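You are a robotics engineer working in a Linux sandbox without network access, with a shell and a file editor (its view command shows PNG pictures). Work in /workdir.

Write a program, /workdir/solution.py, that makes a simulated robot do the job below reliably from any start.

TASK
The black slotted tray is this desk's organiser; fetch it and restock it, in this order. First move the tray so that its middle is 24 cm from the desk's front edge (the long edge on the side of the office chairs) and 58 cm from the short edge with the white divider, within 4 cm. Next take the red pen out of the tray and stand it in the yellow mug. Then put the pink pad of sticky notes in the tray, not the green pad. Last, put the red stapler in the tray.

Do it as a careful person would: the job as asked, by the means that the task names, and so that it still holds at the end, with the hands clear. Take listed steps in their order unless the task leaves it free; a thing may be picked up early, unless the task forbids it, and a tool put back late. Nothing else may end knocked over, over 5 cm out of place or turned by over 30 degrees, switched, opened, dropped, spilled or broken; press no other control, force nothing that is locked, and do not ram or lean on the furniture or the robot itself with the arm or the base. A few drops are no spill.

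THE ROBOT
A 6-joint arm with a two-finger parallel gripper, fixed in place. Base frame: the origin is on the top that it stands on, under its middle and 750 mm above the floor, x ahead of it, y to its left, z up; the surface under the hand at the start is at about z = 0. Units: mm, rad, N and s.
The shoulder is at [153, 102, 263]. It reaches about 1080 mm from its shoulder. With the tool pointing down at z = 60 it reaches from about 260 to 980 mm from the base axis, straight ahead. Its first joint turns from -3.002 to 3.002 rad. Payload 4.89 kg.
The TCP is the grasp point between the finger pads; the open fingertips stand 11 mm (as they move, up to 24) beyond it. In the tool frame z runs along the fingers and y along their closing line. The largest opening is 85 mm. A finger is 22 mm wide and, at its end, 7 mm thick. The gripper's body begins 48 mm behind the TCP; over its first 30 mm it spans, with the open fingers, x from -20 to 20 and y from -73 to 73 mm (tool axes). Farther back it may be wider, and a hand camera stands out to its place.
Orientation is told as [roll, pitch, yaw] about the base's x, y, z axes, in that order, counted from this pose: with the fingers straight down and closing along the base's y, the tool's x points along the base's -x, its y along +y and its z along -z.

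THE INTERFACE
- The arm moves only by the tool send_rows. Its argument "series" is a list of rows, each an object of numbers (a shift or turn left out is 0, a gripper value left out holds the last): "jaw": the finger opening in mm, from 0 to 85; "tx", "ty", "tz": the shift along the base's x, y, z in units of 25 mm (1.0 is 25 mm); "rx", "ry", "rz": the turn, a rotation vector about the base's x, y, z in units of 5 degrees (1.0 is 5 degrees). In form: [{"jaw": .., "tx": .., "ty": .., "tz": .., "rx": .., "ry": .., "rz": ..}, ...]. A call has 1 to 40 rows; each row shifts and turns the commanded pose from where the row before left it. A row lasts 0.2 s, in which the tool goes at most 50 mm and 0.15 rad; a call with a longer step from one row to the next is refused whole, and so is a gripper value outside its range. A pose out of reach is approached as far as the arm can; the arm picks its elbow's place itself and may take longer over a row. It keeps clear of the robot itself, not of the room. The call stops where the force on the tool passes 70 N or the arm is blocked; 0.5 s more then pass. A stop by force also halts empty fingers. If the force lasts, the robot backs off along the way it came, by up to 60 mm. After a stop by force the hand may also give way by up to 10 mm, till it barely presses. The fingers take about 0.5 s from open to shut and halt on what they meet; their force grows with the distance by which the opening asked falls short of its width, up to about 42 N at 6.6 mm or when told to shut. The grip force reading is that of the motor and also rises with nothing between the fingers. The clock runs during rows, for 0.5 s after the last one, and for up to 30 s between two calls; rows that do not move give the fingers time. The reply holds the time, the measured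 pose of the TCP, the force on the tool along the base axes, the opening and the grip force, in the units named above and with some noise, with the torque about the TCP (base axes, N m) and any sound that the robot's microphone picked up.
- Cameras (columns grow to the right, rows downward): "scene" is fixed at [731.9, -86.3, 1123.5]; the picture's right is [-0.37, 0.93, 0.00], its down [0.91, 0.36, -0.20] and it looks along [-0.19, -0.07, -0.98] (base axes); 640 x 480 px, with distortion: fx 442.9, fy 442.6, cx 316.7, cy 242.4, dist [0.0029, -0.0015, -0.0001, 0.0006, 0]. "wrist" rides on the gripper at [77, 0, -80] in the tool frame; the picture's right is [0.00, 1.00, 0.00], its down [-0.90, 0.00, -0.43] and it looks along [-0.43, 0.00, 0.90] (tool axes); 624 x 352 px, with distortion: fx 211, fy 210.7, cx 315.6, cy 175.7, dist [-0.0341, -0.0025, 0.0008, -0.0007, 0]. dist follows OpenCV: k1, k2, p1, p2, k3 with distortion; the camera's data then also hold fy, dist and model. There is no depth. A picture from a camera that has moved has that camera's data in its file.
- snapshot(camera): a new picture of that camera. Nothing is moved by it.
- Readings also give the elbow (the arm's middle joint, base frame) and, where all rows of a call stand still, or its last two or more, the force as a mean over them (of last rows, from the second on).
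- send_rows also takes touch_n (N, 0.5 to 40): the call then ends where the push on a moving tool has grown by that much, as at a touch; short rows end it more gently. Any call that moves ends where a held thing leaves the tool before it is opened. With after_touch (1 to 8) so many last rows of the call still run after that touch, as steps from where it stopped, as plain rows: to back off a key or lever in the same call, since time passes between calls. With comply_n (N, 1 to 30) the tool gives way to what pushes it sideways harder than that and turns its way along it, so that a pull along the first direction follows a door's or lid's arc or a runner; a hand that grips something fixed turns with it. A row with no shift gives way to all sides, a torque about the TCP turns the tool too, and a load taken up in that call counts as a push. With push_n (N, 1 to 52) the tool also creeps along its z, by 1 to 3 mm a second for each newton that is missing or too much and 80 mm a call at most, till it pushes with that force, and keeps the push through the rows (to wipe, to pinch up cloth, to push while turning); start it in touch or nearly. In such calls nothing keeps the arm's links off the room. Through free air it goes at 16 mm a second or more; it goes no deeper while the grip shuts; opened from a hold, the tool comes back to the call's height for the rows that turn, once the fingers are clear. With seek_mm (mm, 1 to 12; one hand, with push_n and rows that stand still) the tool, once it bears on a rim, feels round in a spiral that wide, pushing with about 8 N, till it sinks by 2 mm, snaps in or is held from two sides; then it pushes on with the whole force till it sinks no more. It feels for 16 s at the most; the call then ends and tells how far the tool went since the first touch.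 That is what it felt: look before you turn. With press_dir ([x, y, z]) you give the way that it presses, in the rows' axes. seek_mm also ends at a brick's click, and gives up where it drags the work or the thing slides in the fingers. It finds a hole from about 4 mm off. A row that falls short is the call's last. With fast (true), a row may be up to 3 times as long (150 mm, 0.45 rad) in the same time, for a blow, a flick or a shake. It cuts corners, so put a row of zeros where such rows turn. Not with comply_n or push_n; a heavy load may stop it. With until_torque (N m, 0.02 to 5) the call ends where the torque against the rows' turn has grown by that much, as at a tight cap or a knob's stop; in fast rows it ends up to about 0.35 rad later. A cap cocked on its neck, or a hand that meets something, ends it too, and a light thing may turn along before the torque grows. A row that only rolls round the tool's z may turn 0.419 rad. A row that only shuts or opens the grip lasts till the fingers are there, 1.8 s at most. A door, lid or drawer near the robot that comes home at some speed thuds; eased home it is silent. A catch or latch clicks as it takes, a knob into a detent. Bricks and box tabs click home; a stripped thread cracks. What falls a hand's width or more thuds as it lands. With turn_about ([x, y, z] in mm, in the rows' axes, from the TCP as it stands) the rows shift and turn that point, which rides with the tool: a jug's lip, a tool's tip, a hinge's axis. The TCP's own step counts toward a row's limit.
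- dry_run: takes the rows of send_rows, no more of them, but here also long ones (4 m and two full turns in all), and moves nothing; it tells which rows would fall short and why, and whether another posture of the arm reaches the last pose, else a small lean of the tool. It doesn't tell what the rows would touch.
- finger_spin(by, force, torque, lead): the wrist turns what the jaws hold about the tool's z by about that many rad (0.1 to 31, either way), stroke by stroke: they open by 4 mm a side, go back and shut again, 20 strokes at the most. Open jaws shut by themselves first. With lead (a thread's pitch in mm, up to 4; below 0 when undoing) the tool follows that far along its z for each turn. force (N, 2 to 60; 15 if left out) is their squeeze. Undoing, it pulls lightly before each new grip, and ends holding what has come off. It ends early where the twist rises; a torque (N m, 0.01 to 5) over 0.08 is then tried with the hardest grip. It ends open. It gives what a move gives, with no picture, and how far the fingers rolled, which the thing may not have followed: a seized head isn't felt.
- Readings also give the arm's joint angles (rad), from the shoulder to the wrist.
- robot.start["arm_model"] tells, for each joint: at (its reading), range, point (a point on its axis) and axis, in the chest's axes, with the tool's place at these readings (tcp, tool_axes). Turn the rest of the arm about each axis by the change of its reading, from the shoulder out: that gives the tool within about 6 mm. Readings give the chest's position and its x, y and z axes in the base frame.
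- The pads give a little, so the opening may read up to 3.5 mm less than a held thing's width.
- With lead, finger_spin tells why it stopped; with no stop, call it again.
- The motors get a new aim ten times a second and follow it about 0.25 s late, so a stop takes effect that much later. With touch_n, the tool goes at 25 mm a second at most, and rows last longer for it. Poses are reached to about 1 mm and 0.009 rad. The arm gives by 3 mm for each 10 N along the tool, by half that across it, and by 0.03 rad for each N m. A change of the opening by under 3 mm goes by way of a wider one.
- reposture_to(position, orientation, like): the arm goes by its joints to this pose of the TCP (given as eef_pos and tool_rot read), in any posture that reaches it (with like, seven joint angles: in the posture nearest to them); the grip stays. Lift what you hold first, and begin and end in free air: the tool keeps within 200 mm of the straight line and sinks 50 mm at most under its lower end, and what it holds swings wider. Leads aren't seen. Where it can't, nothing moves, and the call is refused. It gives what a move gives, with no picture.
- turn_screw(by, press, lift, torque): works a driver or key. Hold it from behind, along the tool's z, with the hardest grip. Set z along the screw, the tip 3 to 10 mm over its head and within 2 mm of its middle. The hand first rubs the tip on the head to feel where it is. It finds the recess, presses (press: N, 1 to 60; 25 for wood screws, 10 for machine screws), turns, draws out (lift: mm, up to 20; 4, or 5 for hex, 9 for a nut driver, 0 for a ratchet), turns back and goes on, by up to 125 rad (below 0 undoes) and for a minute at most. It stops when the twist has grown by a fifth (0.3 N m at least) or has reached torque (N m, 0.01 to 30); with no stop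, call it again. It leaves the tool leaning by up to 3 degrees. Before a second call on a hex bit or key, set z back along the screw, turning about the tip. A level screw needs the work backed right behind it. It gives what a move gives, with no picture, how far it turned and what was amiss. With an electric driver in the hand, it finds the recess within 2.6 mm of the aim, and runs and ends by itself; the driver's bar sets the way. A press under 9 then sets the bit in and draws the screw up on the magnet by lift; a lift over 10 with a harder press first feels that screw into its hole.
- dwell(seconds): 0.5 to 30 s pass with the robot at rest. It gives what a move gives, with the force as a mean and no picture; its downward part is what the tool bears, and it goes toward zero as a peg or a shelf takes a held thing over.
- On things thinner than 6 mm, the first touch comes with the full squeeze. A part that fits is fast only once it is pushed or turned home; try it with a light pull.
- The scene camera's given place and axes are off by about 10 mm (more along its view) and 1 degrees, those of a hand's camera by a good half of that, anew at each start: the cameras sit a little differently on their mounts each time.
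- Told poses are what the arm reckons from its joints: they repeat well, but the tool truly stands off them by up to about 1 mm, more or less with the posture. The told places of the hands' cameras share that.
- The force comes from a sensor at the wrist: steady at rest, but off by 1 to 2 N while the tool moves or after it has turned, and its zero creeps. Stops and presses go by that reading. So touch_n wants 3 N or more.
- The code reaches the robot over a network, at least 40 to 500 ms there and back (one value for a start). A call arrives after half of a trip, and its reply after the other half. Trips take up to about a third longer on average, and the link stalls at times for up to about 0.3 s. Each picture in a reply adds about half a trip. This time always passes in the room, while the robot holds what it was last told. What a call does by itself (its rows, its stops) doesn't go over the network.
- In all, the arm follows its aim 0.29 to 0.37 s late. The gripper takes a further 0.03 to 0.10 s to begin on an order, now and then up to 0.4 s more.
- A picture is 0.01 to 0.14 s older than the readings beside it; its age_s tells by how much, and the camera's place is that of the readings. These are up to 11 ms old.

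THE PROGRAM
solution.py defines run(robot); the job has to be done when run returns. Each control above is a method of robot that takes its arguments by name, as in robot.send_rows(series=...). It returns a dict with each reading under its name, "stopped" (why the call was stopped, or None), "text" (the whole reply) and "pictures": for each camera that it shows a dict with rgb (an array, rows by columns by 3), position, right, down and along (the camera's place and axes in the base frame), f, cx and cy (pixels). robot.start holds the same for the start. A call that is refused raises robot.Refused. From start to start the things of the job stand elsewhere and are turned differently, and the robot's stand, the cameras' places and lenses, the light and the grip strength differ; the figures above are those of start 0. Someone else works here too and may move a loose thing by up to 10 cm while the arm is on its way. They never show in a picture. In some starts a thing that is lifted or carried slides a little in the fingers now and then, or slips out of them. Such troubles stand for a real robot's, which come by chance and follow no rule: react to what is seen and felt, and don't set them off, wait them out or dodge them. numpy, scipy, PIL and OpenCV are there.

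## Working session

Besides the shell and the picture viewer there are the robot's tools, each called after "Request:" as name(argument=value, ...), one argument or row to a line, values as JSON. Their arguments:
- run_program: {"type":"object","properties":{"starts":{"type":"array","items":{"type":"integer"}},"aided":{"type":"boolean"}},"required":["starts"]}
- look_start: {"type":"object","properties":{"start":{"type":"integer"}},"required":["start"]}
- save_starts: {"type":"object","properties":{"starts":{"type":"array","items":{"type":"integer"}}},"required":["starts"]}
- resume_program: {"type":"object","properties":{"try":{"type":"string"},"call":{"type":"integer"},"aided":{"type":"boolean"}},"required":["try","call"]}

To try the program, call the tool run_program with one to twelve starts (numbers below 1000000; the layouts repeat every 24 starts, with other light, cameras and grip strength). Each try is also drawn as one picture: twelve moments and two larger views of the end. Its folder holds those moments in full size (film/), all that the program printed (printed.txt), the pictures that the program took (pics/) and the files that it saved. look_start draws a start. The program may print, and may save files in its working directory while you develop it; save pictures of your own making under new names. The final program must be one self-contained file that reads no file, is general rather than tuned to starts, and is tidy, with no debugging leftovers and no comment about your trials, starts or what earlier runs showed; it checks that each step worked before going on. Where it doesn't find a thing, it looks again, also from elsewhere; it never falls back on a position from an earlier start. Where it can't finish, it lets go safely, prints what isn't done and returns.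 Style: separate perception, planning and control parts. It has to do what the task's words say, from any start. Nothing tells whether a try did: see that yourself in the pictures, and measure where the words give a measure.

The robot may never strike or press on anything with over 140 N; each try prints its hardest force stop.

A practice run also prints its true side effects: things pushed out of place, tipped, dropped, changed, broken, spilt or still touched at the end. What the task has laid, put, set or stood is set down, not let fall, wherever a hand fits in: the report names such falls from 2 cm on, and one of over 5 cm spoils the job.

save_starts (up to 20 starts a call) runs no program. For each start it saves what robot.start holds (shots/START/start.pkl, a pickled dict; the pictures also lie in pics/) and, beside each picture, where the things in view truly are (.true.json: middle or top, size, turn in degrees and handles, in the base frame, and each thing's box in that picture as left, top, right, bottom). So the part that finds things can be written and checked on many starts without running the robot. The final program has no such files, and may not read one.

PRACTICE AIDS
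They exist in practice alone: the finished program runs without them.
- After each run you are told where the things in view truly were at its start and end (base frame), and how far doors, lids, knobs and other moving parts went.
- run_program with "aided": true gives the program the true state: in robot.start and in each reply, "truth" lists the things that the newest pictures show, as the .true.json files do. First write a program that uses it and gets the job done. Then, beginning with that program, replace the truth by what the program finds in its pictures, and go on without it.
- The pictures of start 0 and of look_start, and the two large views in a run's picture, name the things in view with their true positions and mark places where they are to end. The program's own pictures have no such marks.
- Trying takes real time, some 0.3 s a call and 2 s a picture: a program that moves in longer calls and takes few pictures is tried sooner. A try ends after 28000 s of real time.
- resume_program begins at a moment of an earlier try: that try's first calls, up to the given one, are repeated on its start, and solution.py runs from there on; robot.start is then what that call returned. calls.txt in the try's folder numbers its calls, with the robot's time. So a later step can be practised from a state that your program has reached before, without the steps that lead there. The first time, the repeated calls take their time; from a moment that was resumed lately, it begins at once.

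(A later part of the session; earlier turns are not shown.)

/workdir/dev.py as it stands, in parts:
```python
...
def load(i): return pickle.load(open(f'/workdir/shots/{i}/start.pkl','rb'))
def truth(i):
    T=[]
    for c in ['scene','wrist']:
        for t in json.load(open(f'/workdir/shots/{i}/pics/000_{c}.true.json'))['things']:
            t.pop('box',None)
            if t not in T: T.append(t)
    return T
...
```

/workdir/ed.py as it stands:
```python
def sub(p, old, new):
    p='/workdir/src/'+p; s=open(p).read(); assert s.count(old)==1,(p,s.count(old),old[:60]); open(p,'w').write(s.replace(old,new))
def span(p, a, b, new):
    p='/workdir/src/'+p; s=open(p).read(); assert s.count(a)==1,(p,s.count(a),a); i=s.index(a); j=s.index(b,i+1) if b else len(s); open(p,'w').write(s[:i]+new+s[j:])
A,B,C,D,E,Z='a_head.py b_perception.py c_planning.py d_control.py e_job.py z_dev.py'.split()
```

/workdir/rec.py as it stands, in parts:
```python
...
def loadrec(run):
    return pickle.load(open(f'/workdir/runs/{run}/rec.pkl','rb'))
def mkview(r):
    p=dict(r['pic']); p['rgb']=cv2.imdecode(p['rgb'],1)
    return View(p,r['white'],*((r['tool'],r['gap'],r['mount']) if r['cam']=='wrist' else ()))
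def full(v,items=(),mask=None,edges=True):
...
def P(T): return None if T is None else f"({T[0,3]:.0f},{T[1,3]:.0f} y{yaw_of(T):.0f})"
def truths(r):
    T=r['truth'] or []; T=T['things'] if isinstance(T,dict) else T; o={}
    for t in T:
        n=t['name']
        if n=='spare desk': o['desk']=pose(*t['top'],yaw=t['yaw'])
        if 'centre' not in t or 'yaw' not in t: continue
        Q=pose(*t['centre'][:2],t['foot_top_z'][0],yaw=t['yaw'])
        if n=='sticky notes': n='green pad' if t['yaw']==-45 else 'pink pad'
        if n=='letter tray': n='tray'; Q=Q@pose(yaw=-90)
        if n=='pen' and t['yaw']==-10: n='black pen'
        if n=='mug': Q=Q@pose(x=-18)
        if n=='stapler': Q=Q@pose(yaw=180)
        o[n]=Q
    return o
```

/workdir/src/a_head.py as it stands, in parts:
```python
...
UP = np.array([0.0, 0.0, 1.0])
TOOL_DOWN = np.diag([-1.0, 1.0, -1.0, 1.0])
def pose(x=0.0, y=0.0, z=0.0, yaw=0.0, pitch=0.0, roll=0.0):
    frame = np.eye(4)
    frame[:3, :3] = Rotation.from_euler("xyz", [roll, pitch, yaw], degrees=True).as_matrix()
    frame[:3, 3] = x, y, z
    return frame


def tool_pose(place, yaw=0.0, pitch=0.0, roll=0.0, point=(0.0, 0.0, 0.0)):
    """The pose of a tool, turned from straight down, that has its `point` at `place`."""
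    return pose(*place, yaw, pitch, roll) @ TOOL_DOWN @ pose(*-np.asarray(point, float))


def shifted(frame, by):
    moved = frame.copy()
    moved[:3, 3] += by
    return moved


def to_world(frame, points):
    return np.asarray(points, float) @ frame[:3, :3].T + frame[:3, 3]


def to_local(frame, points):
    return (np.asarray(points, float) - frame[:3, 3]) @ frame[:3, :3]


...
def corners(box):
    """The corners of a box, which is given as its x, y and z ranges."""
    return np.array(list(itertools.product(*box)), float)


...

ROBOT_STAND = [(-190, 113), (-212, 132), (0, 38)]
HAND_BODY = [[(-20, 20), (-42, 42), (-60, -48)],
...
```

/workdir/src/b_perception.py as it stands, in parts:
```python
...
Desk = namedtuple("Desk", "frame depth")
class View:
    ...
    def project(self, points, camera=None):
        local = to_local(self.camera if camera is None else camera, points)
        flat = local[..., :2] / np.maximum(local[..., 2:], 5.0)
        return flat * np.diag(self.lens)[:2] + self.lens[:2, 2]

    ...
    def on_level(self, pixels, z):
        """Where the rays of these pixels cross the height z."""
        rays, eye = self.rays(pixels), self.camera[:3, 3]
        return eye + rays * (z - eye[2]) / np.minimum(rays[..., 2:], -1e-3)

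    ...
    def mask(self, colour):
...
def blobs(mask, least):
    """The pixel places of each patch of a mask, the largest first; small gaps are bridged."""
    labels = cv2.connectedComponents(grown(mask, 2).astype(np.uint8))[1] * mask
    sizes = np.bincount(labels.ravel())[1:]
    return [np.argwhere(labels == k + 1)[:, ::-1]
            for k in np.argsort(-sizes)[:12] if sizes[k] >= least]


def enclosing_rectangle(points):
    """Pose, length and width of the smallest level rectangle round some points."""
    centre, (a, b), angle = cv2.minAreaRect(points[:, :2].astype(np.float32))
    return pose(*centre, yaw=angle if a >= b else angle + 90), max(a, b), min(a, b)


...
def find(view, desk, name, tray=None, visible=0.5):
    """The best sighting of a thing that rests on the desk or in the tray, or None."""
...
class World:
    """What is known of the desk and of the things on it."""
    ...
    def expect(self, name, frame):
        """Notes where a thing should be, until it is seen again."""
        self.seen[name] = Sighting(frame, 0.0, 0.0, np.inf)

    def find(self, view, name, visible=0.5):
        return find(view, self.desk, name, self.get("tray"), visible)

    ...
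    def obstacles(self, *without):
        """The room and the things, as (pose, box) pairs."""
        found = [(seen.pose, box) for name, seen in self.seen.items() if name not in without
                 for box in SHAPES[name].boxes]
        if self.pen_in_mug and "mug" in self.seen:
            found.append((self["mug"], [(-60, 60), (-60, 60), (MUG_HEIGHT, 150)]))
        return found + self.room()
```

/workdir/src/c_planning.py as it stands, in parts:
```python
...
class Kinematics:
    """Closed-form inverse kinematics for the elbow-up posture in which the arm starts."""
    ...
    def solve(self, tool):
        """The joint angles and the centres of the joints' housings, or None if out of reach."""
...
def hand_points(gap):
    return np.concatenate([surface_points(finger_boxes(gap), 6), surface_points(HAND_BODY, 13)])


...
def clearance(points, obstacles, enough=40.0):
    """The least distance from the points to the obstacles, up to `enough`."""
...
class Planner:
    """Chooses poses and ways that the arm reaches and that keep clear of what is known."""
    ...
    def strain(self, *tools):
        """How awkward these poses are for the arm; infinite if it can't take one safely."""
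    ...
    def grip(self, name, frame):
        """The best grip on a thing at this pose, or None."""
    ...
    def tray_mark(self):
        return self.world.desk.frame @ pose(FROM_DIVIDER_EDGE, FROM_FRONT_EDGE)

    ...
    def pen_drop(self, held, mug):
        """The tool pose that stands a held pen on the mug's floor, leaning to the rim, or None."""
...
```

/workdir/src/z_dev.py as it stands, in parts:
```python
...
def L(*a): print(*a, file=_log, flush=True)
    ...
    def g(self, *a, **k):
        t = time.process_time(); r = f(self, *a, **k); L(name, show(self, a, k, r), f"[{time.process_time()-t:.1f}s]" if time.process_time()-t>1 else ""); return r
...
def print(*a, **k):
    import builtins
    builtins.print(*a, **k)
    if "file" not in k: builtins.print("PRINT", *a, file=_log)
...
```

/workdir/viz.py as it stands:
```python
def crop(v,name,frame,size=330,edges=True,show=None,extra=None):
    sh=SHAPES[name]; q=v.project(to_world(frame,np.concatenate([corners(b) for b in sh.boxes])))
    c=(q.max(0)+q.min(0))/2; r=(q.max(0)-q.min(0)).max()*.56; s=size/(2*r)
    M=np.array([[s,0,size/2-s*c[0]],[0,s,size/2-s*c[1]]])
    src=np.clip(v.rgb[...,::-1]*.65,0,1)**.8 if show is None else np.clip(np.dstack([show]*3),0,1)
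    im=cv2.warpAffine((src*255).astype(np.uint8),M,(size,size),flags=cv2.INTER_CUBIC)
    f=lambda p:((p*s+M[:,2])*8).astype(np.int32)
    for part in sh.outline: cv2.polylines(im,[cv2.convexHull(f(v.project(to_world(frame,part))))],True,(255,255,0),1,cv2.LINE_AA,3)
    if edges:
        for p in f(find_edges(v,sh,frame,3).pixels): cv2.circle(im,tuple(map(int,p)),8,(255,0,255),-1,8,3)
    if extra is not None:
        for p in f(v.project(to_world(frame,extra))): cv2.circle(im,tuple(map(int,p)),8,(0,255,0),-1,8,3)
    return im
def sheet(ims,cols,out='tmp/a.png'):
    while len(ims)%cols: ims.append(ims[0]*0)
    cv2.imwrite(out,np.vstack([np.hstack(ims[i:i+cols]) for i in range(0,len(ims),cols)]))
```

View /workdir/tmp/a.png

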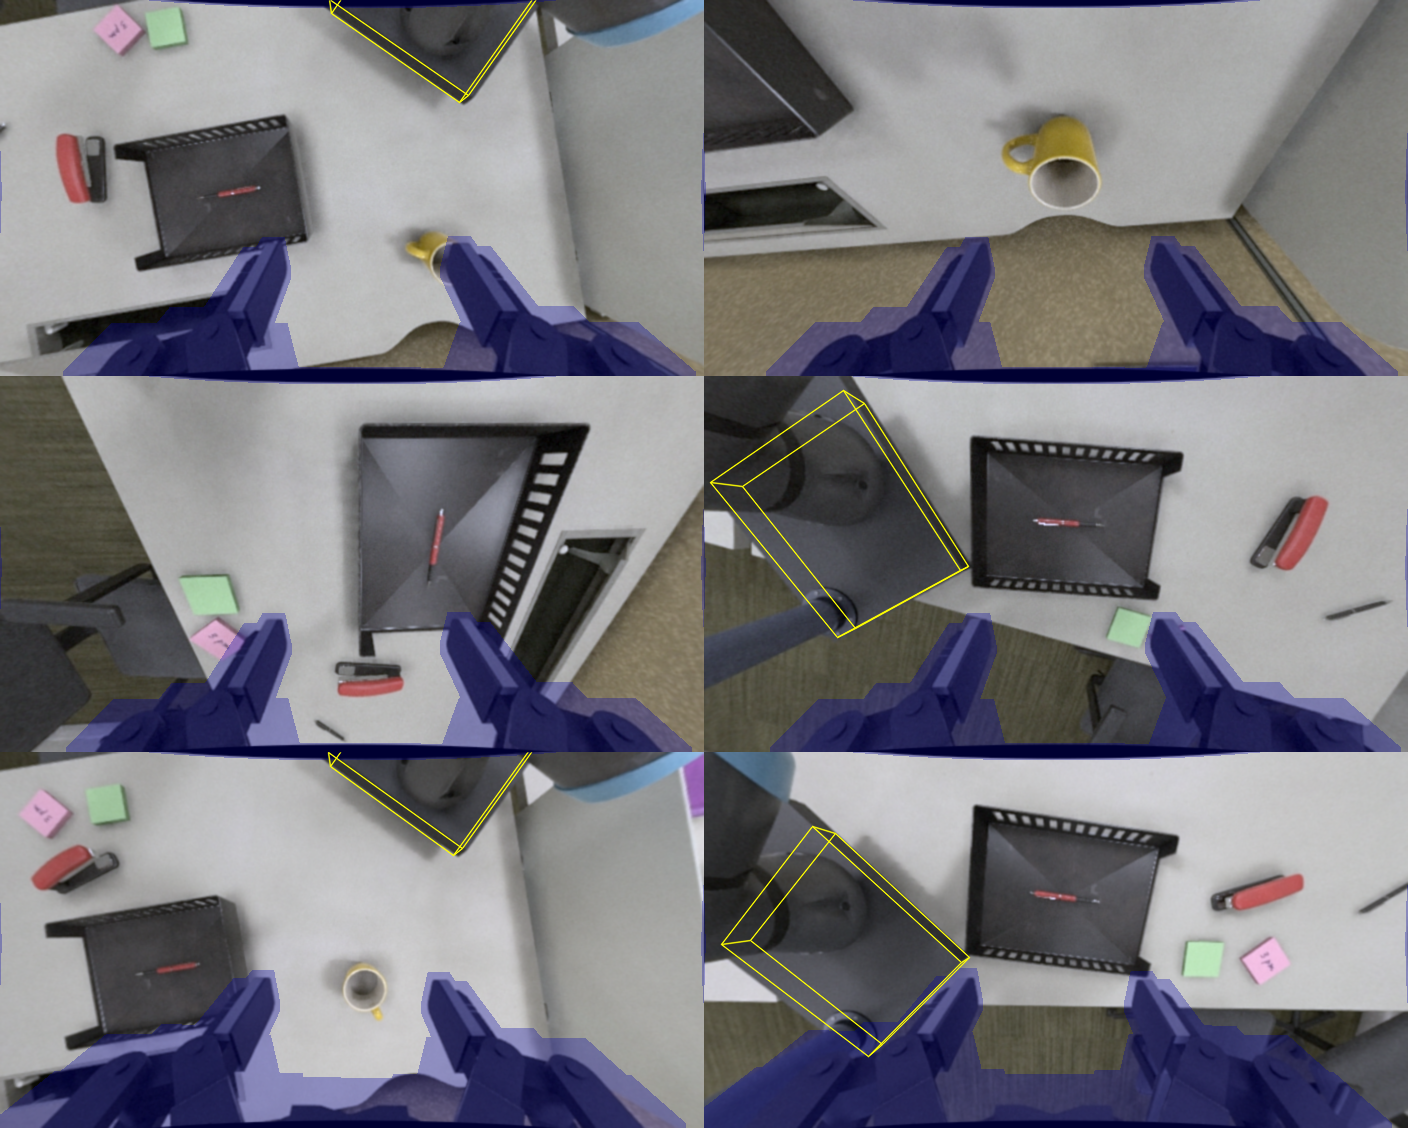

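```bash
cd /workdir && cat >> rec.py <<'EOF'
def box(im,v,frame,b,col=(0,255,255),s=1,o=(0,0)):
    c=corners(b); q=(v.project(to_world(frame,c))-o)*s+(s-1)/2; z=to_local(v.camera,to_world(frame,c))[:,2]
    for i in range(8):
        for j in range(i):
            if (c[i]!=c[j]).sum()==1 and min(z[i],z[j])>20: cv2.line(im,tuple(q[i].astype(int)),tuple(q[j].astype(int)),col,1,cv2.LINE_AA)
def zoom(v,at,r=80,s=3,gamma=.6):
    c=v.project(at).astype(int); o=c-r
    im=(np.clip(v.rgb[...,::-1]*.7,0,1)**gamma*255).astype(np.uint8)
    im=cv2.warpAffine(im,np.array([[s,0,-s*o[0]+(s-1)/2],[0,s,-s*o[1]+(s-1)/2]],float),(2*r*s,2*r*s),flags=cv2.INTER_CUBIC)
    return im,o
EOF
python3 - <<'EOF'
exec(open('/workdir/rec.py').read())
ims=[]
for run in ('010_start0','011_start1','011_start4'):
    R=loadrec(run)
    ids=[i for i,r in enumerate(R) if r['by'][0]=='aim_pen'][:1]+[i for i,r in enumerate(R) if r['by'][1]=='look_at:tray'][1:2]+[i for i,r in enumerate(R) if r['by'][1]=='overviews'][:1]
    for i in ids:
        r=dict(R[i]); r['mount']=R[-1]['mount']; v=mkview(r); im,o=zoom(v,(130,-60,50),110,2); box(im,v,np.eye(4),[(-140,140),(-215,215),(45,80)],s=2,o=o); ims.append(im); print(run,i,o,v.camera[:3,3].round())
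sheet(ims,3)
EOF
```

```text
010_start0 23 [298  50] [535. 169. 324.]
010_start0 14 [95 72] [ 372. -210.  435.]
010_start0 2 [273 -91] [435.  99. 475.]
011_start1 20 [1051  907] [453. 133. 328.]
011_start1 15 [87 38] [ 337. -255.  440.]
011_start1 2 [273 -65] [397.  56. 480.]
011_start4 20 [755 496] [433.  89. 323.]
011_start4 15 [91 36] [ 336. -254.  437.]
011_start4 2 [277 -76] [399.  56. 476.]
```

View /workdir/tmp/a.png

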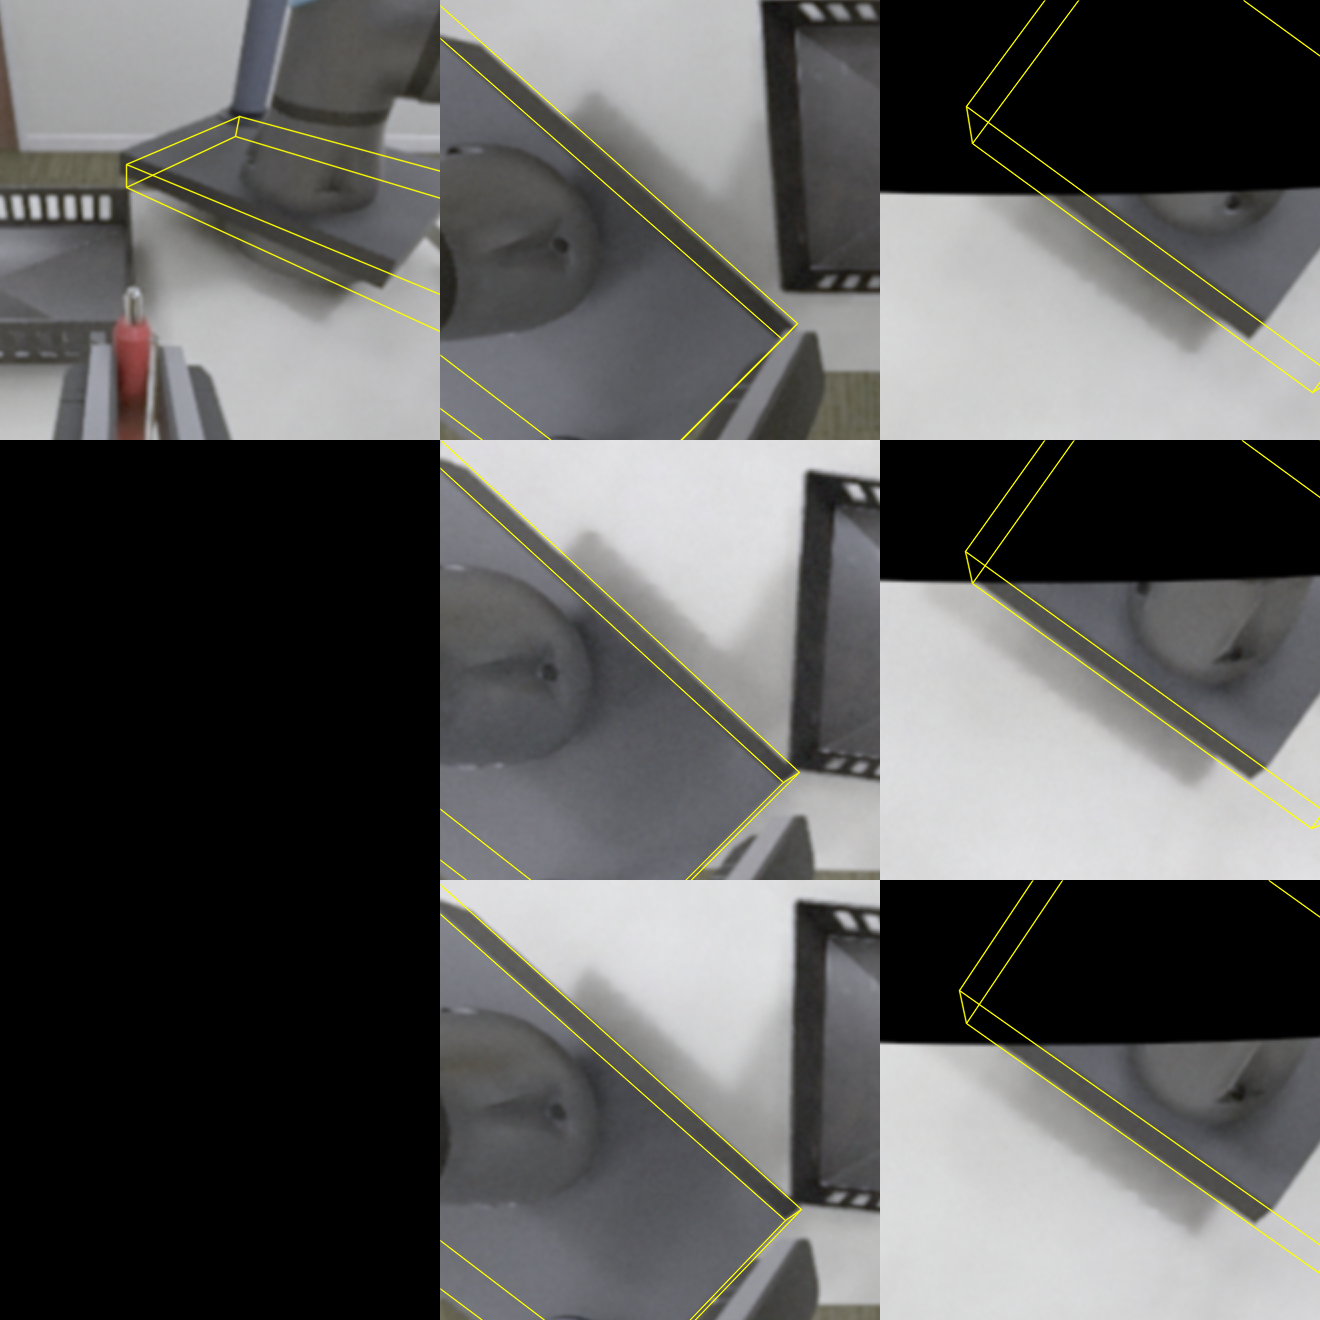

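```bash
cd /workdir && python3 - <<'EOF'
exec(open('/workdir/rec.py').read())
R=loadrec('010_start0')
def V(i):
    r=dict(R[i]); r['mount']=R[-1]['mount']; return mkview(r)
A,B,C=V(23),V(14),V(2)
a=lambda x,y:(A,np.array([x-.5,y-.5])/2+(298,50)); b=lambda x,y:(B,np.array([x-440.5,y-.5])/2+(95,72)); c=lambda x,y:(C,np.array([x-880.5,y-.5])/2+(273,-91))
for n,obs in dict(rt=[a(121,154),b(778,343)],rb=[a(121,175),b(795,325)],lt=[a(393,261),c(1262,320)],lb=[a(383,288),b(480,45),c(1250,338)]).items():
    r=least_squares(lambda p:np.concatenate([v.project(p)-q for v,q in obs]),[100,0,50]); print(n,r.x.round(1),r.fun.round(1))
ims=[]
bx=[(-150,150),(-212,130),(60,95)]
for run in ('010_start0','011_start1','011_start6'):
    R=loadrec(run)
    ids=[i for i,r in enumerate(R) if r['by'][0]=='aim_pen' and run[-1]=='0'][:1]+[i for i,r in enumerate(R) if r['by'][1]=='look_at:tray'][1:2]+[0]
    for i in ids[:2]:
        v=V(i); im,o=zoom(v,(30,-60,50),140,2); box(im,v,np.eye(4),bx,s=2,o=o); ims.append(im)
sheet(ims,3)
EOF
```

```text
rt [ 147.9 -214.6   98.6] [ 0.8 -0.5  0.5 -0.2]
rb [ 151.5 -213.9   68.4] [ 0. -0.  0. -0.]
lt [153.2 125.9 101. ] [-0.2 -0.   0.2  0.1]
lb [149.9 128.4  68. ] [-0.3  0.5 -0.6  0.3 -0.4  0.1]
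```

View /workdir/tmp/a.png

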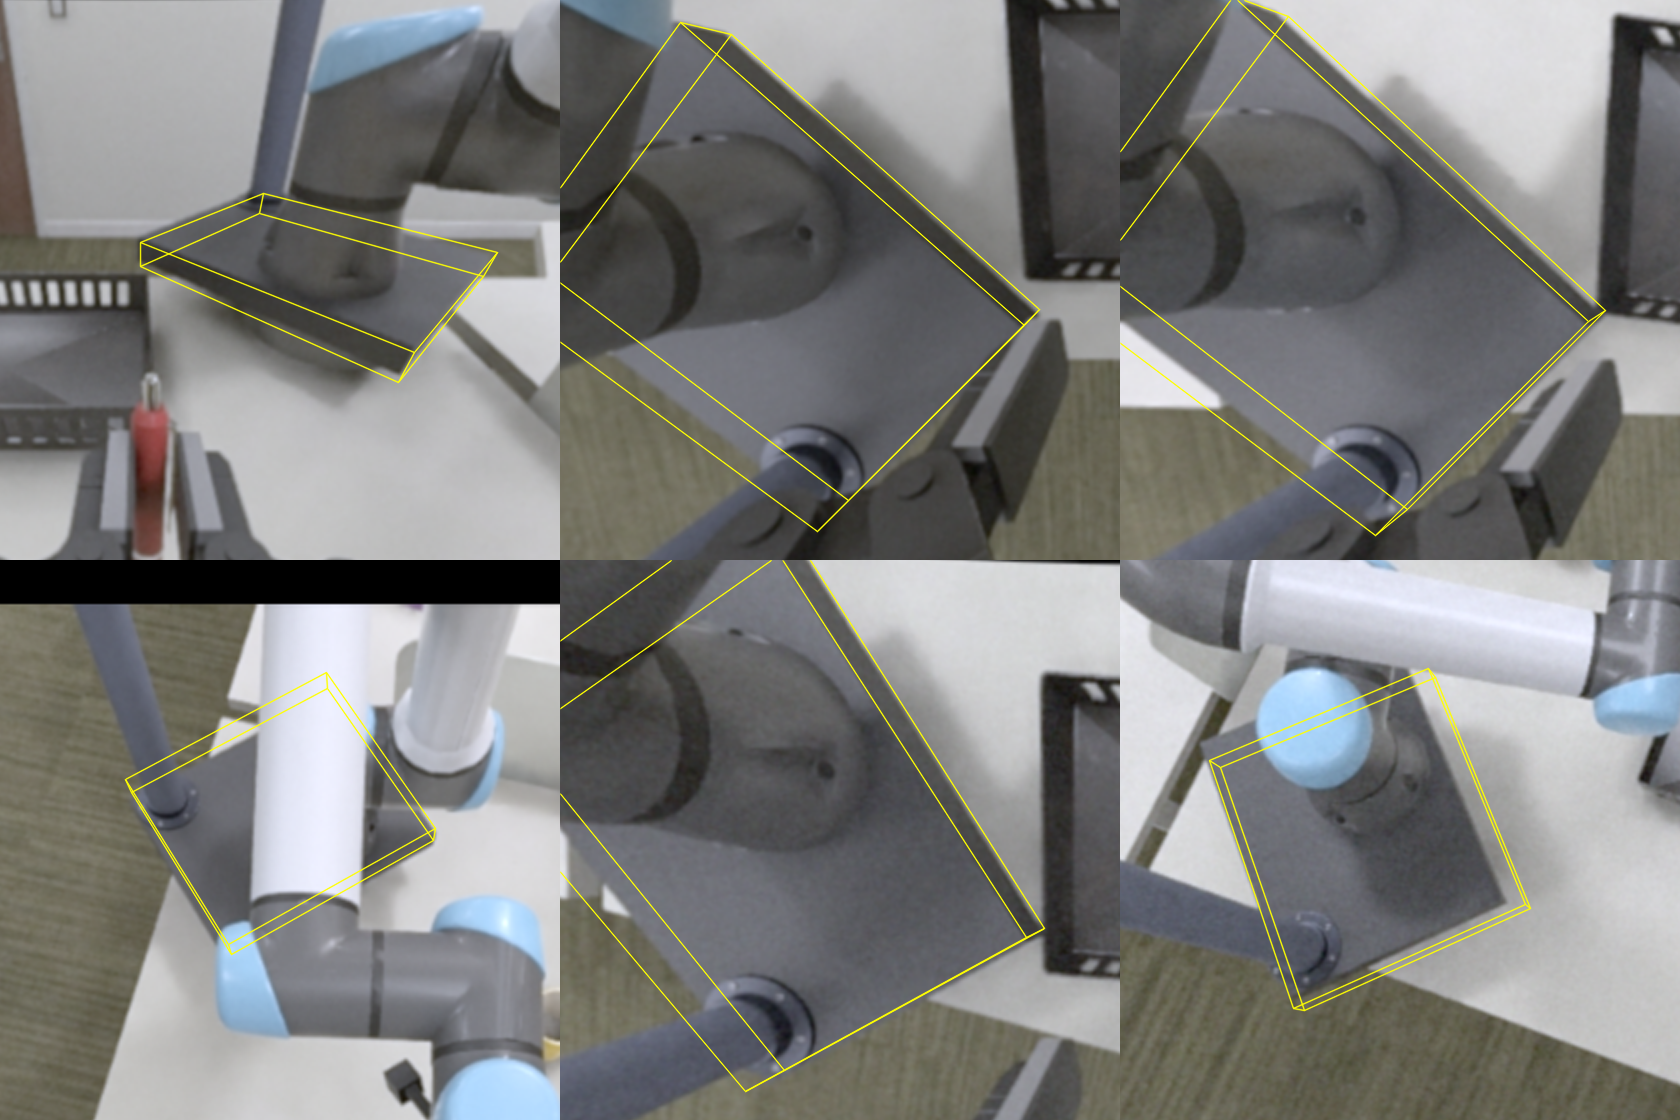

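```bash
cd /workdir && cat dev.py | head -40; cat shots/0/pics/*scene.true.json | head -c 1500; echo; for r in 1 3 4 5; do ./lg 011_start$r "tray_spot" 11 200 | tail -5; done; grep -h -B1 "left the too" runs/011_*/log.txt | grep -v PRINT | cut -c1-220; ./lg 011_start5 "locate pen" 300 | grep -B4 "slipped"
```

```text
import json,pickle,numpy as np,cv2
def load(i): return pickle.load(open(f'/workdir/shots/{i}/start.pkl','rb'))
def truth(i):
    T=[]
    for c in ['scene','wrist']:
        for t in json.load(open(f'/workdir/shots/{i}/pics/000_{c}.true.json'))['things']:
            t.pop('box',None)
            if t not in T: T.append(t)
    return T
def proj(p,P):
    P=np.asarray(P,float); d=P-np.array(p['position'])
    z=d@np.array(p['along']); x=d@np.array(p['right'])/z; y=d@np.array(p['down'])/z
    k1,k2,p1,p2,k3=p['dist']; r=x*x+y*y; s=1+k1*r+k2*r*r+k3*r**3
    u=x*s+2*p1*x*y+p2*(r+2*x*x); v=y*s+p1*(r+2*y*y)+2*p2*x*y
    o=np.stack([u*p['f']+p['cx'],v*p['fy']+p['cy']],-1)
    o[(z<=1)|(r>5)]=-1e4
    return o
def deskframe(i):
    d=[t for t in truth(i) if t['name']=='spare desk'][0]
    a=np.radians(d['yaw']); return np.array(d['top']),np.array([np.cos(a),np.sin(a),0]),np.array([-np.sin(a),np.cos(a),0])
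{"time_s": 0.0, "things": [{"name": "letter tray", "centre": [759.0, -174.0, 33.0], "size": [255.0, 345.0, 65.0], "yaw": 45.0, "tilt": 0, "foot_top_z": [0.0, 65.0], "box": [199, 257, 374, 418]}, {"name": "spare desk", "top": [548.0, -258.0, 0.0], "size": [1400.0, 640.0], "yaw": -45.0}, {"name": "pen", "centre": [759.0, -174.0, 9.0], "size": [142.0, 12.0, 10.0], "yaw": -45.0, "tilt": 0, "foot_top_z": [4.0, 14.0], "box": [262, 322, 314, 348]}, {"name": "mug", "centre": [520.0, 109.0, 48.0], "size": [116.0, 78.0, 95.0], "yaw": -52.0, "tilt": 0, "foot_top_z": [0.0, 95.0], "handles": [[553.0, 67.0, 56.0]], "box": [409, 263, 461, 299]}, {"name": "sticky notes", "centre": [611.0, -417.0, 5.0], "size": [76.0, 76.0, 10.0], "yaw": 175.0, "tilt": 0, "foot_top_z": [0.0, 10.0], "box": [202, 226, 242, 265]}, {"name": "letter tray", "top": [759.0, -174.0, 4.0], "size": [240.0, 330.0], "yaw": 45.0}, {"name": "stapler", "centre": [719.0, -594.0, 16.0], "size": [150.0, 38.0, 32.0], "yaw": -145.0, "tilt": 0, "foot_top_z": [0.0, 32.0], "box": [140, 232, 154, 289]}, {"name": "sticky notes", "centre": [540.0, -493.0, 5.0], "size": [76.0, 76.0, 10.0], "yaw": -45.0, "tilt": 0, "foot_top_z": [0.0, 10.0], "box": [188, 193, 225, 229]}]}
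send n=3 t=72.1 (604,-330,52 [3,0,-45]) gap=2.9 g=22 F=[-0.5,-0.2,1.1] [0.26,0.18,0.02] 
send n=1 t=73.3 (604,-329,65.8 [3,0,-45]) gap=3.2 g=23 F=[-0.1,-0.2,-4.1] [-0.26,0.25,-0.01] T:lettertray[692,-240,44,45,1] pen[692,-240,21,-45,1] 
send n=12 t=76.8 (428,-275,65.7 [3,0,-45]) gap=3.2 g=23 F=[0.5,0.1,-3.6] [-0.32,0.32,-0.01] T:lettertray[516,-186,46,45,0] pen[516,-186,23,-45,0] 
send n=12 t=80 (252,-343,66.5 [3,0,-46]) gap=5.1 g=25 F=[10.3,-6.9,-4.4] [-0.32,0.32,-0.61] T:lettertray[349,-264,45,39,1] pen[348,-264,22,-51,1] 
send n=1 t=81.1 (251,-341,66.3 [3,0,-45]) gap=5.6 g=25 F=[13.8,-10.7,-4.9] [-0.33,0.36,-0.61] 
send n=3 t=81.1 (516,-418,51.9 [3,0,-45]) gap=2.9 g=24 F=[0,0,0.1] [-0.22,-0.18,-0.03] 
send n=1 t=82.2 (516,-418,65.9 [3,0,-45]) gap=3.2 g=24 F=[0,-0.1,-3.4] [-0.26,0.27,0.04] T:lettertray[605,-329,45,45,0] pen[605,-329,22,-45,0] 
send n=8 t=84.5 (430,-339,65.6 [3,0,-45]) gap=3.2 g=23 F=[0.1,-0.7,-4] [-0.2,0.27,0] T:lettertray[518,-250,46,45,0] pen[518,-250,22,-45,0] 
send n=13 t=87.9 (222,-382,65.6 [3,0,-41]) gap=4.4 g=26 F=[6.5,-6.2,-4.7] [-0.44,0.25,-0.59] T:lettertray[311,-293,45,45,1] pen[311,-293,22,-45,1] 
send n=1 t=88.8 (222,-381,66.4 [3,0,-40]) gap=4.8 g=26 F=[8.7,-11.6,-5.6] [-0.48,0.14,-0.6] 
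send n=3 t=74.7 (604,-386,51.1 [3,0,-45]) gap=2.9 g=20 F=[-0.2,0,1.8] [0.22,0.25,0.08] 
send n=2 t=76 (604,-385,74.9 [3,0,-45]) gap=3.2 g=19 F=[-0.3,0.1,-2.9] [-0.29,0.24,0] T:lettertray[692,-296,55,45,1] pen[692,-296,31,-45,1] 
send n=7 t=78.2 (549,-302,75.4 [3,0,-45]) gap=3.2 g=19 F=[0.1,-0.3,-3.2] [-0.27,0.28,0] T:lettertray[637,-212,56,45,0] pen[637,-212,33,-45,0] 
send n=18 t=82.5 (254,-341,76.2 [3,0,-46]) gap=4.9 g=22 F=[10.2,-6.7,-3.5] [-0.3,0.47,-0.52] T:lettertray[350,-260,56,40,1] pen[349,-260,32,-50,1] 
send n=1 t=83.5 (253,-340,75.1 [3,0,-45]) gap=5.2 g=23 F=[12.9,-10.1,-2.3] [-0.05,0.64,-0.52] 
send n=3 t=83.1 (579,-356,51.3 [3,0,-45]) gap=2.9 g=29 F=[1.1,0.4,0.3] [0.01,0.1,0] T:lettertray[667,-267,33,45,0] pen[667,-267,9,-45,0] 
send n=1 t=84.3 (578,-356,65.2 [3,0,-45]) gap=2.9 g=29 F=[0.3,0,-4.5] [-0.3,0.31,-0.03] T:lettertray[665,-267,45,45,1] pen[665,-267,21,-45,1] 
send n=22 t=89.6 (218,-378,67.2 [3,0,-46]) gap=4.3 g=30 F=[11.3,-15.7,-5.3] [-0.32,0.27,-0.72] T:lettertray[313,-297,48,40,0] pen[313,-297,25,-50,0] 
send n=1 t=90.7 (216,-377,66.4 [3,-1,-45]) gap=5.2 g=31 F=[16.1,-27,-6.8] [-0.46,0.2,-0.72] T:pen[312,-296,23,-50,0] 
send n=7 {touch_n: 6} t=92.5 (216,-377,59.8 [3,-1,-46]) gap=4.8 g=31 F=[5.4,-4.8,-3.4] [-0.27,0.17,-0.63] row 5: the force on the tool chang T:lettertray[313,-297,40,40,3] pen[312,-296,17,-50,3] 
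send n=15  t=210.6 (524,-405,50.5 [0.0, 7.0, -60.0]) gap=61.9 g=0 F=[0.2, -0.4, 0.0]  row 12: the held thing left the to  T:stickynotes[500,-432,5,101,0] 
--
send n=3  t=130.1 (279,-262,190.9 [-0.0, 0.0, -44.0]) gap=10.8 g=0 F=[0.2, -0.9, 0.0]    T:pen[308,-299,35,-42,150] 
send n=18  t=131.3 (283,-262,192.4 [-0.0, 0.0, -44.0]) gap=0.0 g=20 F=[-0.4, -0.1, 0.2] [0.04, -0.04, 0.0] row 3: the held thing left the too  T:pen[297,-311,8,-37,54] 
--
send n=18  t=161.7 (392,-253,261.9 [-0.0, 0.0, -30.0]) gap=0.0 g=22 F=[0.2, 0.0, 0.1] [0.0, 0.04, -0.01] row 11: the held thing left the to [('heard', 'thud, thud')] T:pen[352,-194,9,-57,18] 
snap 39 w take:pen<stand_pen<see_to 
confirm pen m=0.88 d=0.7
send n=3 t=346.8 (291,-260,28.5 [0,0,-51]) gap=12.4 g=32 F=[0,0.4,0] [-0.06,-0.01,0] T:pen[319,-294,8,-50,55] 
send n=7 t=349.1 (291,-260,145.4 [0,0,-51]) gap=0 g=26 F=[0,0.3,-1] [-0.04,0.01,-0.02] T:pen[339,-281,10,-57,168] 
PRINT Trying to stand the red pen in the mug: the pen slipped out of the fingers.
```

```bash
cd /workdir && python3 - <<'EOF'
exec(open('/workdir/ed.py').read())
sub(A,'ROBOT_STAND = [(-190, 113), (-212, 132), (0, 38)]','ROBOT_STAND = [(-151, 151), (-215, 129), (0, 100)]')
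EOF
cat > plan.py <<'EOF'
exec(open('/workdir/rec.py').read())
import dev,time
def layout(i):
    T=truths(dict(truth=dev.truth(i)))
    for j in (i+24,):
        if j<40: T={**truths(dict(truth=dev.truth(j))),**T}
    D=T.pop('desk')
    if 'green pad' not in T: T['green pad']=shifted(T['tray'],(-219,-319,0))
    if 'black pen' not in T: T['black pen']=pose(*(D[:2,3]+(325,-427)),0,-10)
    if 'pen' not in T: T['pen']=shifted(T['tray'],(0,0,4))
    w=World(Desk(D@pose(-733,-330),880.))
    for n,f in T.items(): w.expect(n,f)
    k=Kinematics(dev.load(i)); return w,Planner(k,w)
def TP(T): return None if T is None else f"({T[0,3]:.0f},{T[1,3]:.0f},{T[2,3]:.0f} {Rotation.from_matrix((T@TOOL_DOWN)[:3,:3]).as_euler('xyz',degrees=True).round().astype(int).tolist()})".replace(', ',',')
EOF
python3 - <<'EOF'
exec(open('/workdir/plan.py').read())
for i in range(24):
    try: w,p=layout(i)
    except KeyError as e: print(i,'missing',e); continue
    m=p.tray_mark(); L=lambda n: to_local(m,w[n][:3,3])[:2].round().astype(int).tolist() if n in w.seen else None
    print(i,P(m),'plate',to_local(m,(151,-215,0))[:2].round(),{n:L(n) for n in ('tray','mug','pink pad','green pad','stapler')})
EOF
```

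```text
0 (376,-213 y-45) plate [-158. -160.] {'tray': [243, 299], 'mug': [-144, 332], 'pink pad': [310, 22], 'green pad': [314, -82], 'stapler': [512, -27]}
1 (341,-248 y-45) plate [-158. -111.] {'tray': [243, 253], 'mug': [-179, 352], 'pink pad': [450, -128], 'green pad': [314, -127], 'stapler': [388, 14]}
2 (376,-213 y-45) plate [-158. -160.] {'tray': [243, 166], 'mug': [-164, 237], 'pink pad': [250, -107], 'green pad': [313, -215], 'stapler': [441, -145]}
3 (305,-284 y-45) plate [-158.  -60.] {'tray': [243, 181], 'mug': [-125, 323], 'pink pad': [111, -185], 'green pad': [313, -198], 'stapler': [363, -48]}
4 (341,-248 y-45) plate [-158. -111.] {'tray': [282, 214], 'mug': [-163, 299], 'pink pad': [247, -55], 'green pad': [352, -166], 'stapler': [400, -27]}
5 (305,-284 y-45) plate [-158.  -60.] {'tray': [243, 266], 'mug': [-163, 397], 'pink pad': [479, 112], 'green pad': [313, -114], 'stapler': [506, -48]}
6 (305,-213 y-45) plate [-108. -110.] {'tray': [158, 215], 'mug': [-269, 417], 'pink pad': [333, -179], 'green pad': [229, -165], 'stapler': [444, 113]}
7 (341,-248 y-45) plate [-158. -111.] {'tray': [243, 301], 'mug': [-181, 297], 'pink pad': [427, 111], 'green pad': [313, -78], 'stapler': [483, -184]}
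8 (341,-248 y-45) plate [-158. -111.] {'tray': [189, 215], 'mug': [-169, 411], 'pink pad': [425, -167], 'green pad': [260, -165], 'stapler': [520, -52]}
9 (376,-213 y-45) plate [-158. -160.] {'tray': [244, 183], 'mug': [-73, 403], 'pink pad': [362, -49], 'green pad': [313, -197], 'stapler': [515, 63]}
10 (376,-213 y-45) plate [-158. -160.] {'tray': [243, 293], 'mug': [-132, 377], 'pink pad': [297, 75], 'green pad': [314, -87], 'stapler': [524, 128]}
11 (341,-178 y-45) plate [-109. -160.] {'tray': [243, 327], 'mug': [-183, 348], 'pink pad': [241, 120], 'green pad': [313, -53], 'stapler': [514, -55]}
12 (341,-248 y-45) plate [-158. -111.] {'tray': [215, 214], 'mug': [-258, 272], 'pink pad': [474, 100], 'green pad': [285, -165], 'stapler': [410, -71]}
13 (341,-248 y-45) plate [-158. -111.] {'tray': [244, 296], 'mug': [-223, 409], 'pink pad': [445, 68], 'green pad': [314, -84], 'stapler': [567, 183]}
14 (341,-248 y-45) plate [-158. -111.] {'tray': [243, 164], 'mug': [-7, 230], 'pink pad': [355, -32], 'green pad': [314, -216], 'stapler': [533, 47]}
15 (376,-213 y-45) plate [-158. -160.] {'tray': [162, 215], 'mug': [-97, 239], 'pink pad': [264, -22], 'green pad': [233, -165], 'stapler': [460, 72]}
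16 (341,-248 y-45) plate [-158. -111.] {'tray': [243, 287], 'mug': [-65, 298], 'pink pad': [484, 69], 'green pad': [314, -93], 'stapler': [454, -61]}
17 (341,-248 y-45) plate [-158. -111.] {'tray': [243, 266], 'mug': [-217, 330], 'pink pad': [282, -4], 'green pad': [314, -114], 'stapler': [569, 156]}
18 (341,-248 y-45) plate [-158. -111.] {'tray': [303, 214], 'mug': [-222, 344], 'pink pad': [234, 10], 'green pad': [374, -166], 'stapler': [644, -131]}
19 (341,-248 y-45) plate [-158. -111.] {'tray': [175, 215], 'mug': [-114, 396], 'pink pad': [101, -192], 'green pad': [246, -165], 'stapler': [519, 90]}
20 (376,-213 y-45) plate [-158. -160.] {'tray': [193, 215], 'mug': [-273, 146], 'pink pad': [375, -179], 'green pad': [264, -165], 'stapler': [512, 59]}
21 (341,-178 y-45) plate [-109. -160.] {'tray': [243, 340], 'mug': [-133, 234], 'pink pad': [490, 210], 'green pad': [314, -41], 'stapler': [443, 32]}
22 (341,-248 y-45) plate [-158. -111.] {'tray': [243, 300], 'mug': [-160, 418], 'pink pad': [294, 33], 'green pad': [314, -80], 'stapler': [495, -36]}
23 (376,-213 y-45) plate [-158. -160.] {'tray': [243, 265], 'mug': [-178, 314], 'pink pad': [519, 109], 'green pad': [314, -116], 'stapler': [544, -144]}
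```

```bash
cd /workdir && for r in 1 2 3 4 5 6; do ./lg 011_start$r "^survey desk" 1 60; done; python3 - <<'EOF'
exec(open('/workdir/plan.py').read())
for i in range(24):
    w,p=layout(i); w.expect('tray',p.tray_mark()); w.expect('pen',shifted(p.tray_mark(),(0,0,4))); g=p.grip('pen',w['pen'])
    foot=to_world(g.held,(71,0,5)); s=''
    for h in range(-180,180,15):
        tool=tool_pose((*w['mug'][:2,3],5),h,76,point=foot)
        s+= 'k' if p.kinematics.solve(tool) is None or p.kinematics.solve(shifted(tool,120*UP)) is None else 'r' if not np.isfinite(p.strain(tool,shifted(tool,120*UP))) else 'h' if clearance(to_world(tool,hand_points(30)),w.obstacles('pen'))<3 else '.'
    print(i,s,P(w['mug']),TP(p.pen_drop(g.held,w['mug'])))
EOF
```

```text
survey desk (-242.5,-12.6,0 y-44.9) 686 mount (1.3,2.3,0.2 y
survey desk (-205.3,27.1,0 y-45.1) 687 mount (-5,-4.1,-1.7 y
survey desk (-277,-40.9,0 y-45.2) 685 mount (3.4,-2,-1.9 y0.
survey desk (-239.1,-8,0 y-45.1) 685 mount (-1,5.6,4.6 y-0.3
survey desk (-276.9,-43.7,0 y-45) 684 mount (-0.9,3.1,1 y-0)
survey desk (-275.3,26.5,0 y-45.1) 686 mount (-4.8,-6.8,6.8 
0 kkkkk............rrkkrrk (509,123 y-52) (505,120,121 [0,76,45])
1 kkkkk.........rrrrrkkrrk (464,127 y62) (439,102,119 [0,68,45])
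2 kkkk..............rkkrkk (428,70 y97) (427,65,121 [0,76,75])
3 kkk................kkkkk (445,32 y180) (445,27,121 [0,76,90])
4 kkkk..............rkkrkk (438,79 y105) (434,75,121 [0,76,45])
5 kkkkk........rrrrrrkkrrk (471,111 y-157) (488,101,121 [0,72,150])
6 kkkkkkk.....rrrrrrr..kk. (410,272 y-69) (412,268,121 [0,76,120])
7 kkkk.............rrkkrkk (423,90 y72) (420,86,121 [0,76,45])
8 kkk.kk......rrrrrrrkkrrk (513,162 y-18) (516,165,121 [0,76,-135])
9 kk..kk.......rrrrrrkkr.k (610,123 y-70) (614,120,121 [0,76,150])
10 kkk.kk.......rrrrrrkkrrk (550,146 y-24) (553,150,121 [0,76,-135])
11 kkkkkk.........r....kk.k (458,197 y-5) (459,192,121 [0,76,105])
12 kkkkk...........rrrrkkkk (352,126 y98) (348,123,121 [0,76,45])
13 kkkkkk.......rrrrrrrkkrr (473,199 y73) (487,213,121 [0,72,-135])
14 kkk...............kk.kkk (499,-80 y39) (498,-85,121 [0,76,75])
15 kkkk..............kkk.kk (476,24 y-143) (476,19,121 [0,76,90])
16 kkkk..............kk..kk (506,8 y81) (510,5,121 [0,76,135])
17 kkkkk...........rrrrkkrk (422,138 y-76) (418,135,121 [0,76,45])
18 kkkkk..........rrrrrkkrk (427,152 y-97) (413,138,121 [0,72,45])
19 kkkkk........rrrrrrkkr.k (541,112 y-25) (545,109,121 [0,76,150])
20 kkkkk...........rrrrkkkk (286,83 y21) (283,79,121 [0,76,45])
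21 kkkk...............kk.kk (412,81 y-114) (412,76,121 [0,76,90])
22 kkk.kk......rrrrrrrkkrrk (524,161 y-112) (527,164,121 [0,76,-135])
23 kkkkk............rrkkrrk (472,134 y-43) (468,131,121 [0,76,45])
```

```bash
cd /workdir && python3 - <<'EOF'
exec(open('/workdir/rec.py').read())
R=loadrec('011_start3'); ims=[]
T={}
for r in R[:34]: T.update(truths(r))
ids=[25,29,30,31,32,len(R)-2]
for i in ids:
    v=mkview(R[i]); s=find(v,Desk(*R[i]['desk']),'pen',R[i]['seen']['tray']); print(i,R[i]['by'][:2],s and (P(s.pose),np.round(s[1:],2)),[np.round(enclosing_rectangle(v.on_level(b,8))[1:]) for b in blobs(v.mask('red'),14)])
    ims.append(full(v,[('pen',s.pose)] if s else [],v.mask('red'),False))
sheet(ims,2)
EOF
```

```text
25 ['look_from', 'look_at:pen'] ('(525,-514 y144)', array([  0.61,   0.65, 411.43])) [array([63., 14.]), array([46., 17.]), array([20., 10.]), array([18., 10.]), array([11.,  2.])]
29 ['look_from', 'look_at:pen'] None [array([86., 25.])]
30 ['look_from', 'look_at:pen'] None [array([109.,  52.]), array([85., 30.])]
31 ['look_from', 'look_at:pen'] ('(353,-194 y-58)', array([  0.85,   1.  , 285.38])) [array([85., 14.])]
32 ['look_from', 'plan_grip:pen'] None [array([89., 29.])]
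44 ['take:pen', 'stand_pen'] None [array([90., 11.])]
```

View /workdir/tmp/a.png

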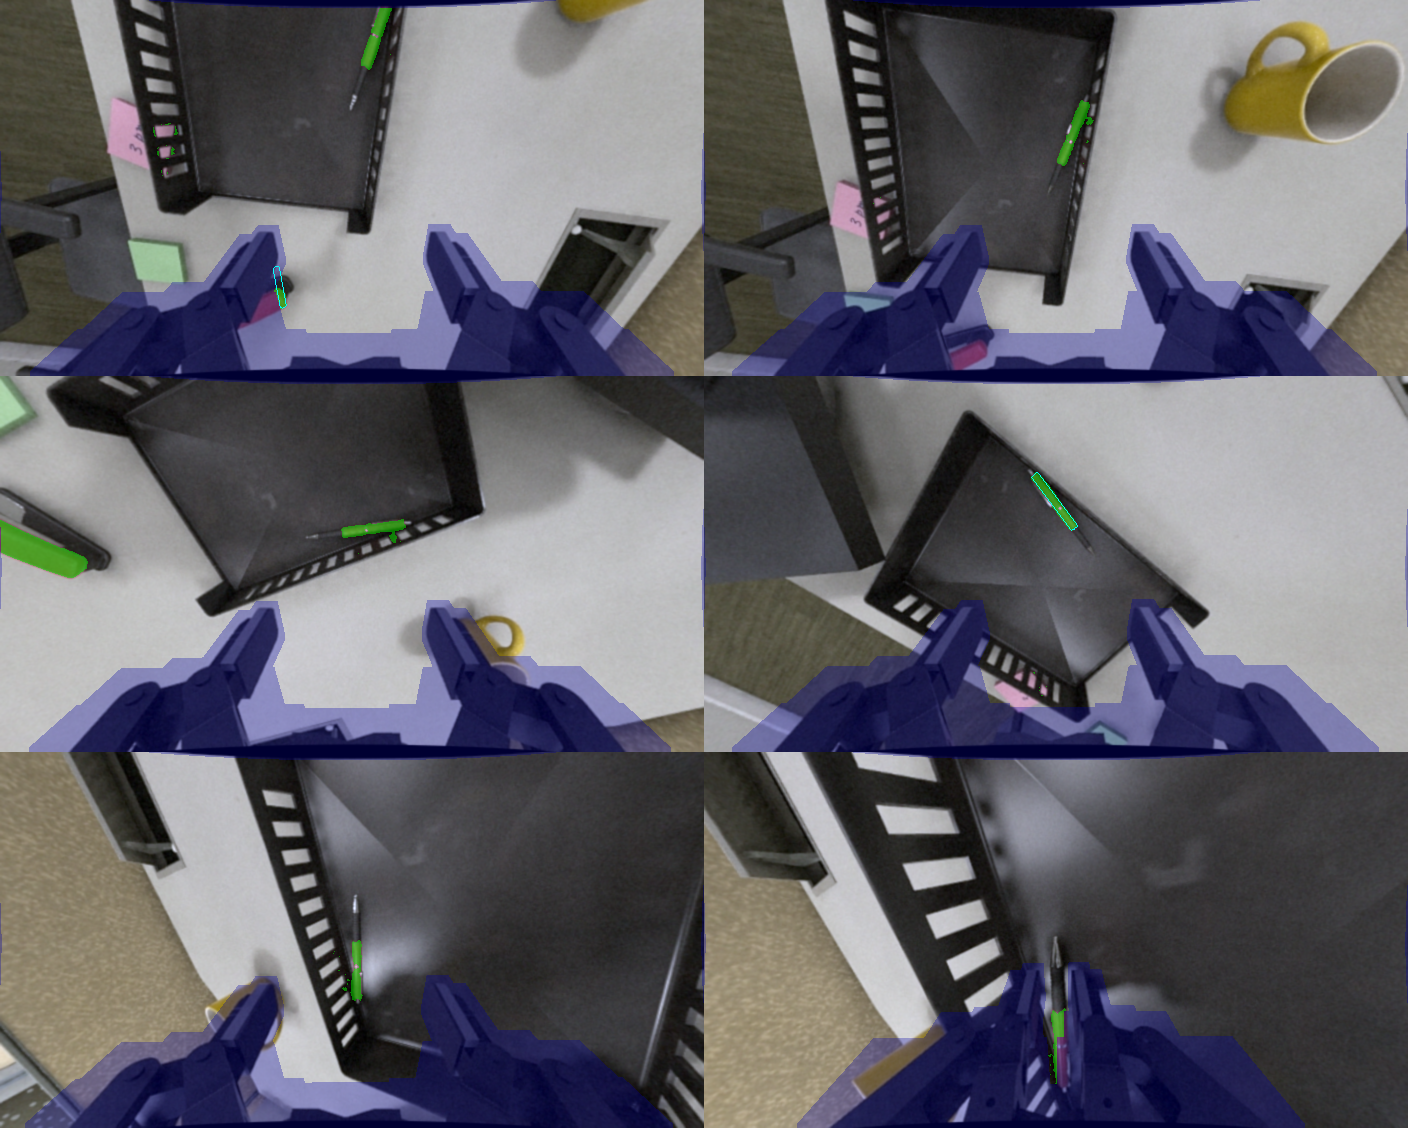

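```bash
cd /workdir && ls runs | tr '\n' ' '; ls runs/005* | head -30; grep -l "left the tool" runs/00[1-6]*/printed.txt; for f in $(grep -l "left the tool" runs/00[1-6]*/printed.txt); do grep -B3 -A3 "left the tool" $f | cut -c1-260; done
```

```text
003_start3 004_start0 005_start0 006_start0 006_start24 007_start11 007_start13 007_start14 007_start18 007_start21 007_start22 007_start3 007_start6 008_start0 009_start0 010_start0 011_start1 011_start2 011_start3 011_start4 011_start5 011_start6 calls.txt
film
film.png
pics
printed.txt
snap00_wrist.pkl
snap01_wrist.pkl
snap02_wrist.pkl
snap03_wrist.pkl
snap04_wrist.pkl
snap05_wrist.pkl
snap06_wrist.pkl
snap07_wrist.pkl
snap08_wrist.pkl
snap09_scene.pkl
snap10_wrist.pkl
snap11_wrist.pkl
snap12_wrist.pkl
snap13_wrist.pkl
snap14_wrist.pkl
snap15_wrist.pkl
snap16_wrist.pkl
snap17_wrist.pkl
solution.py
```

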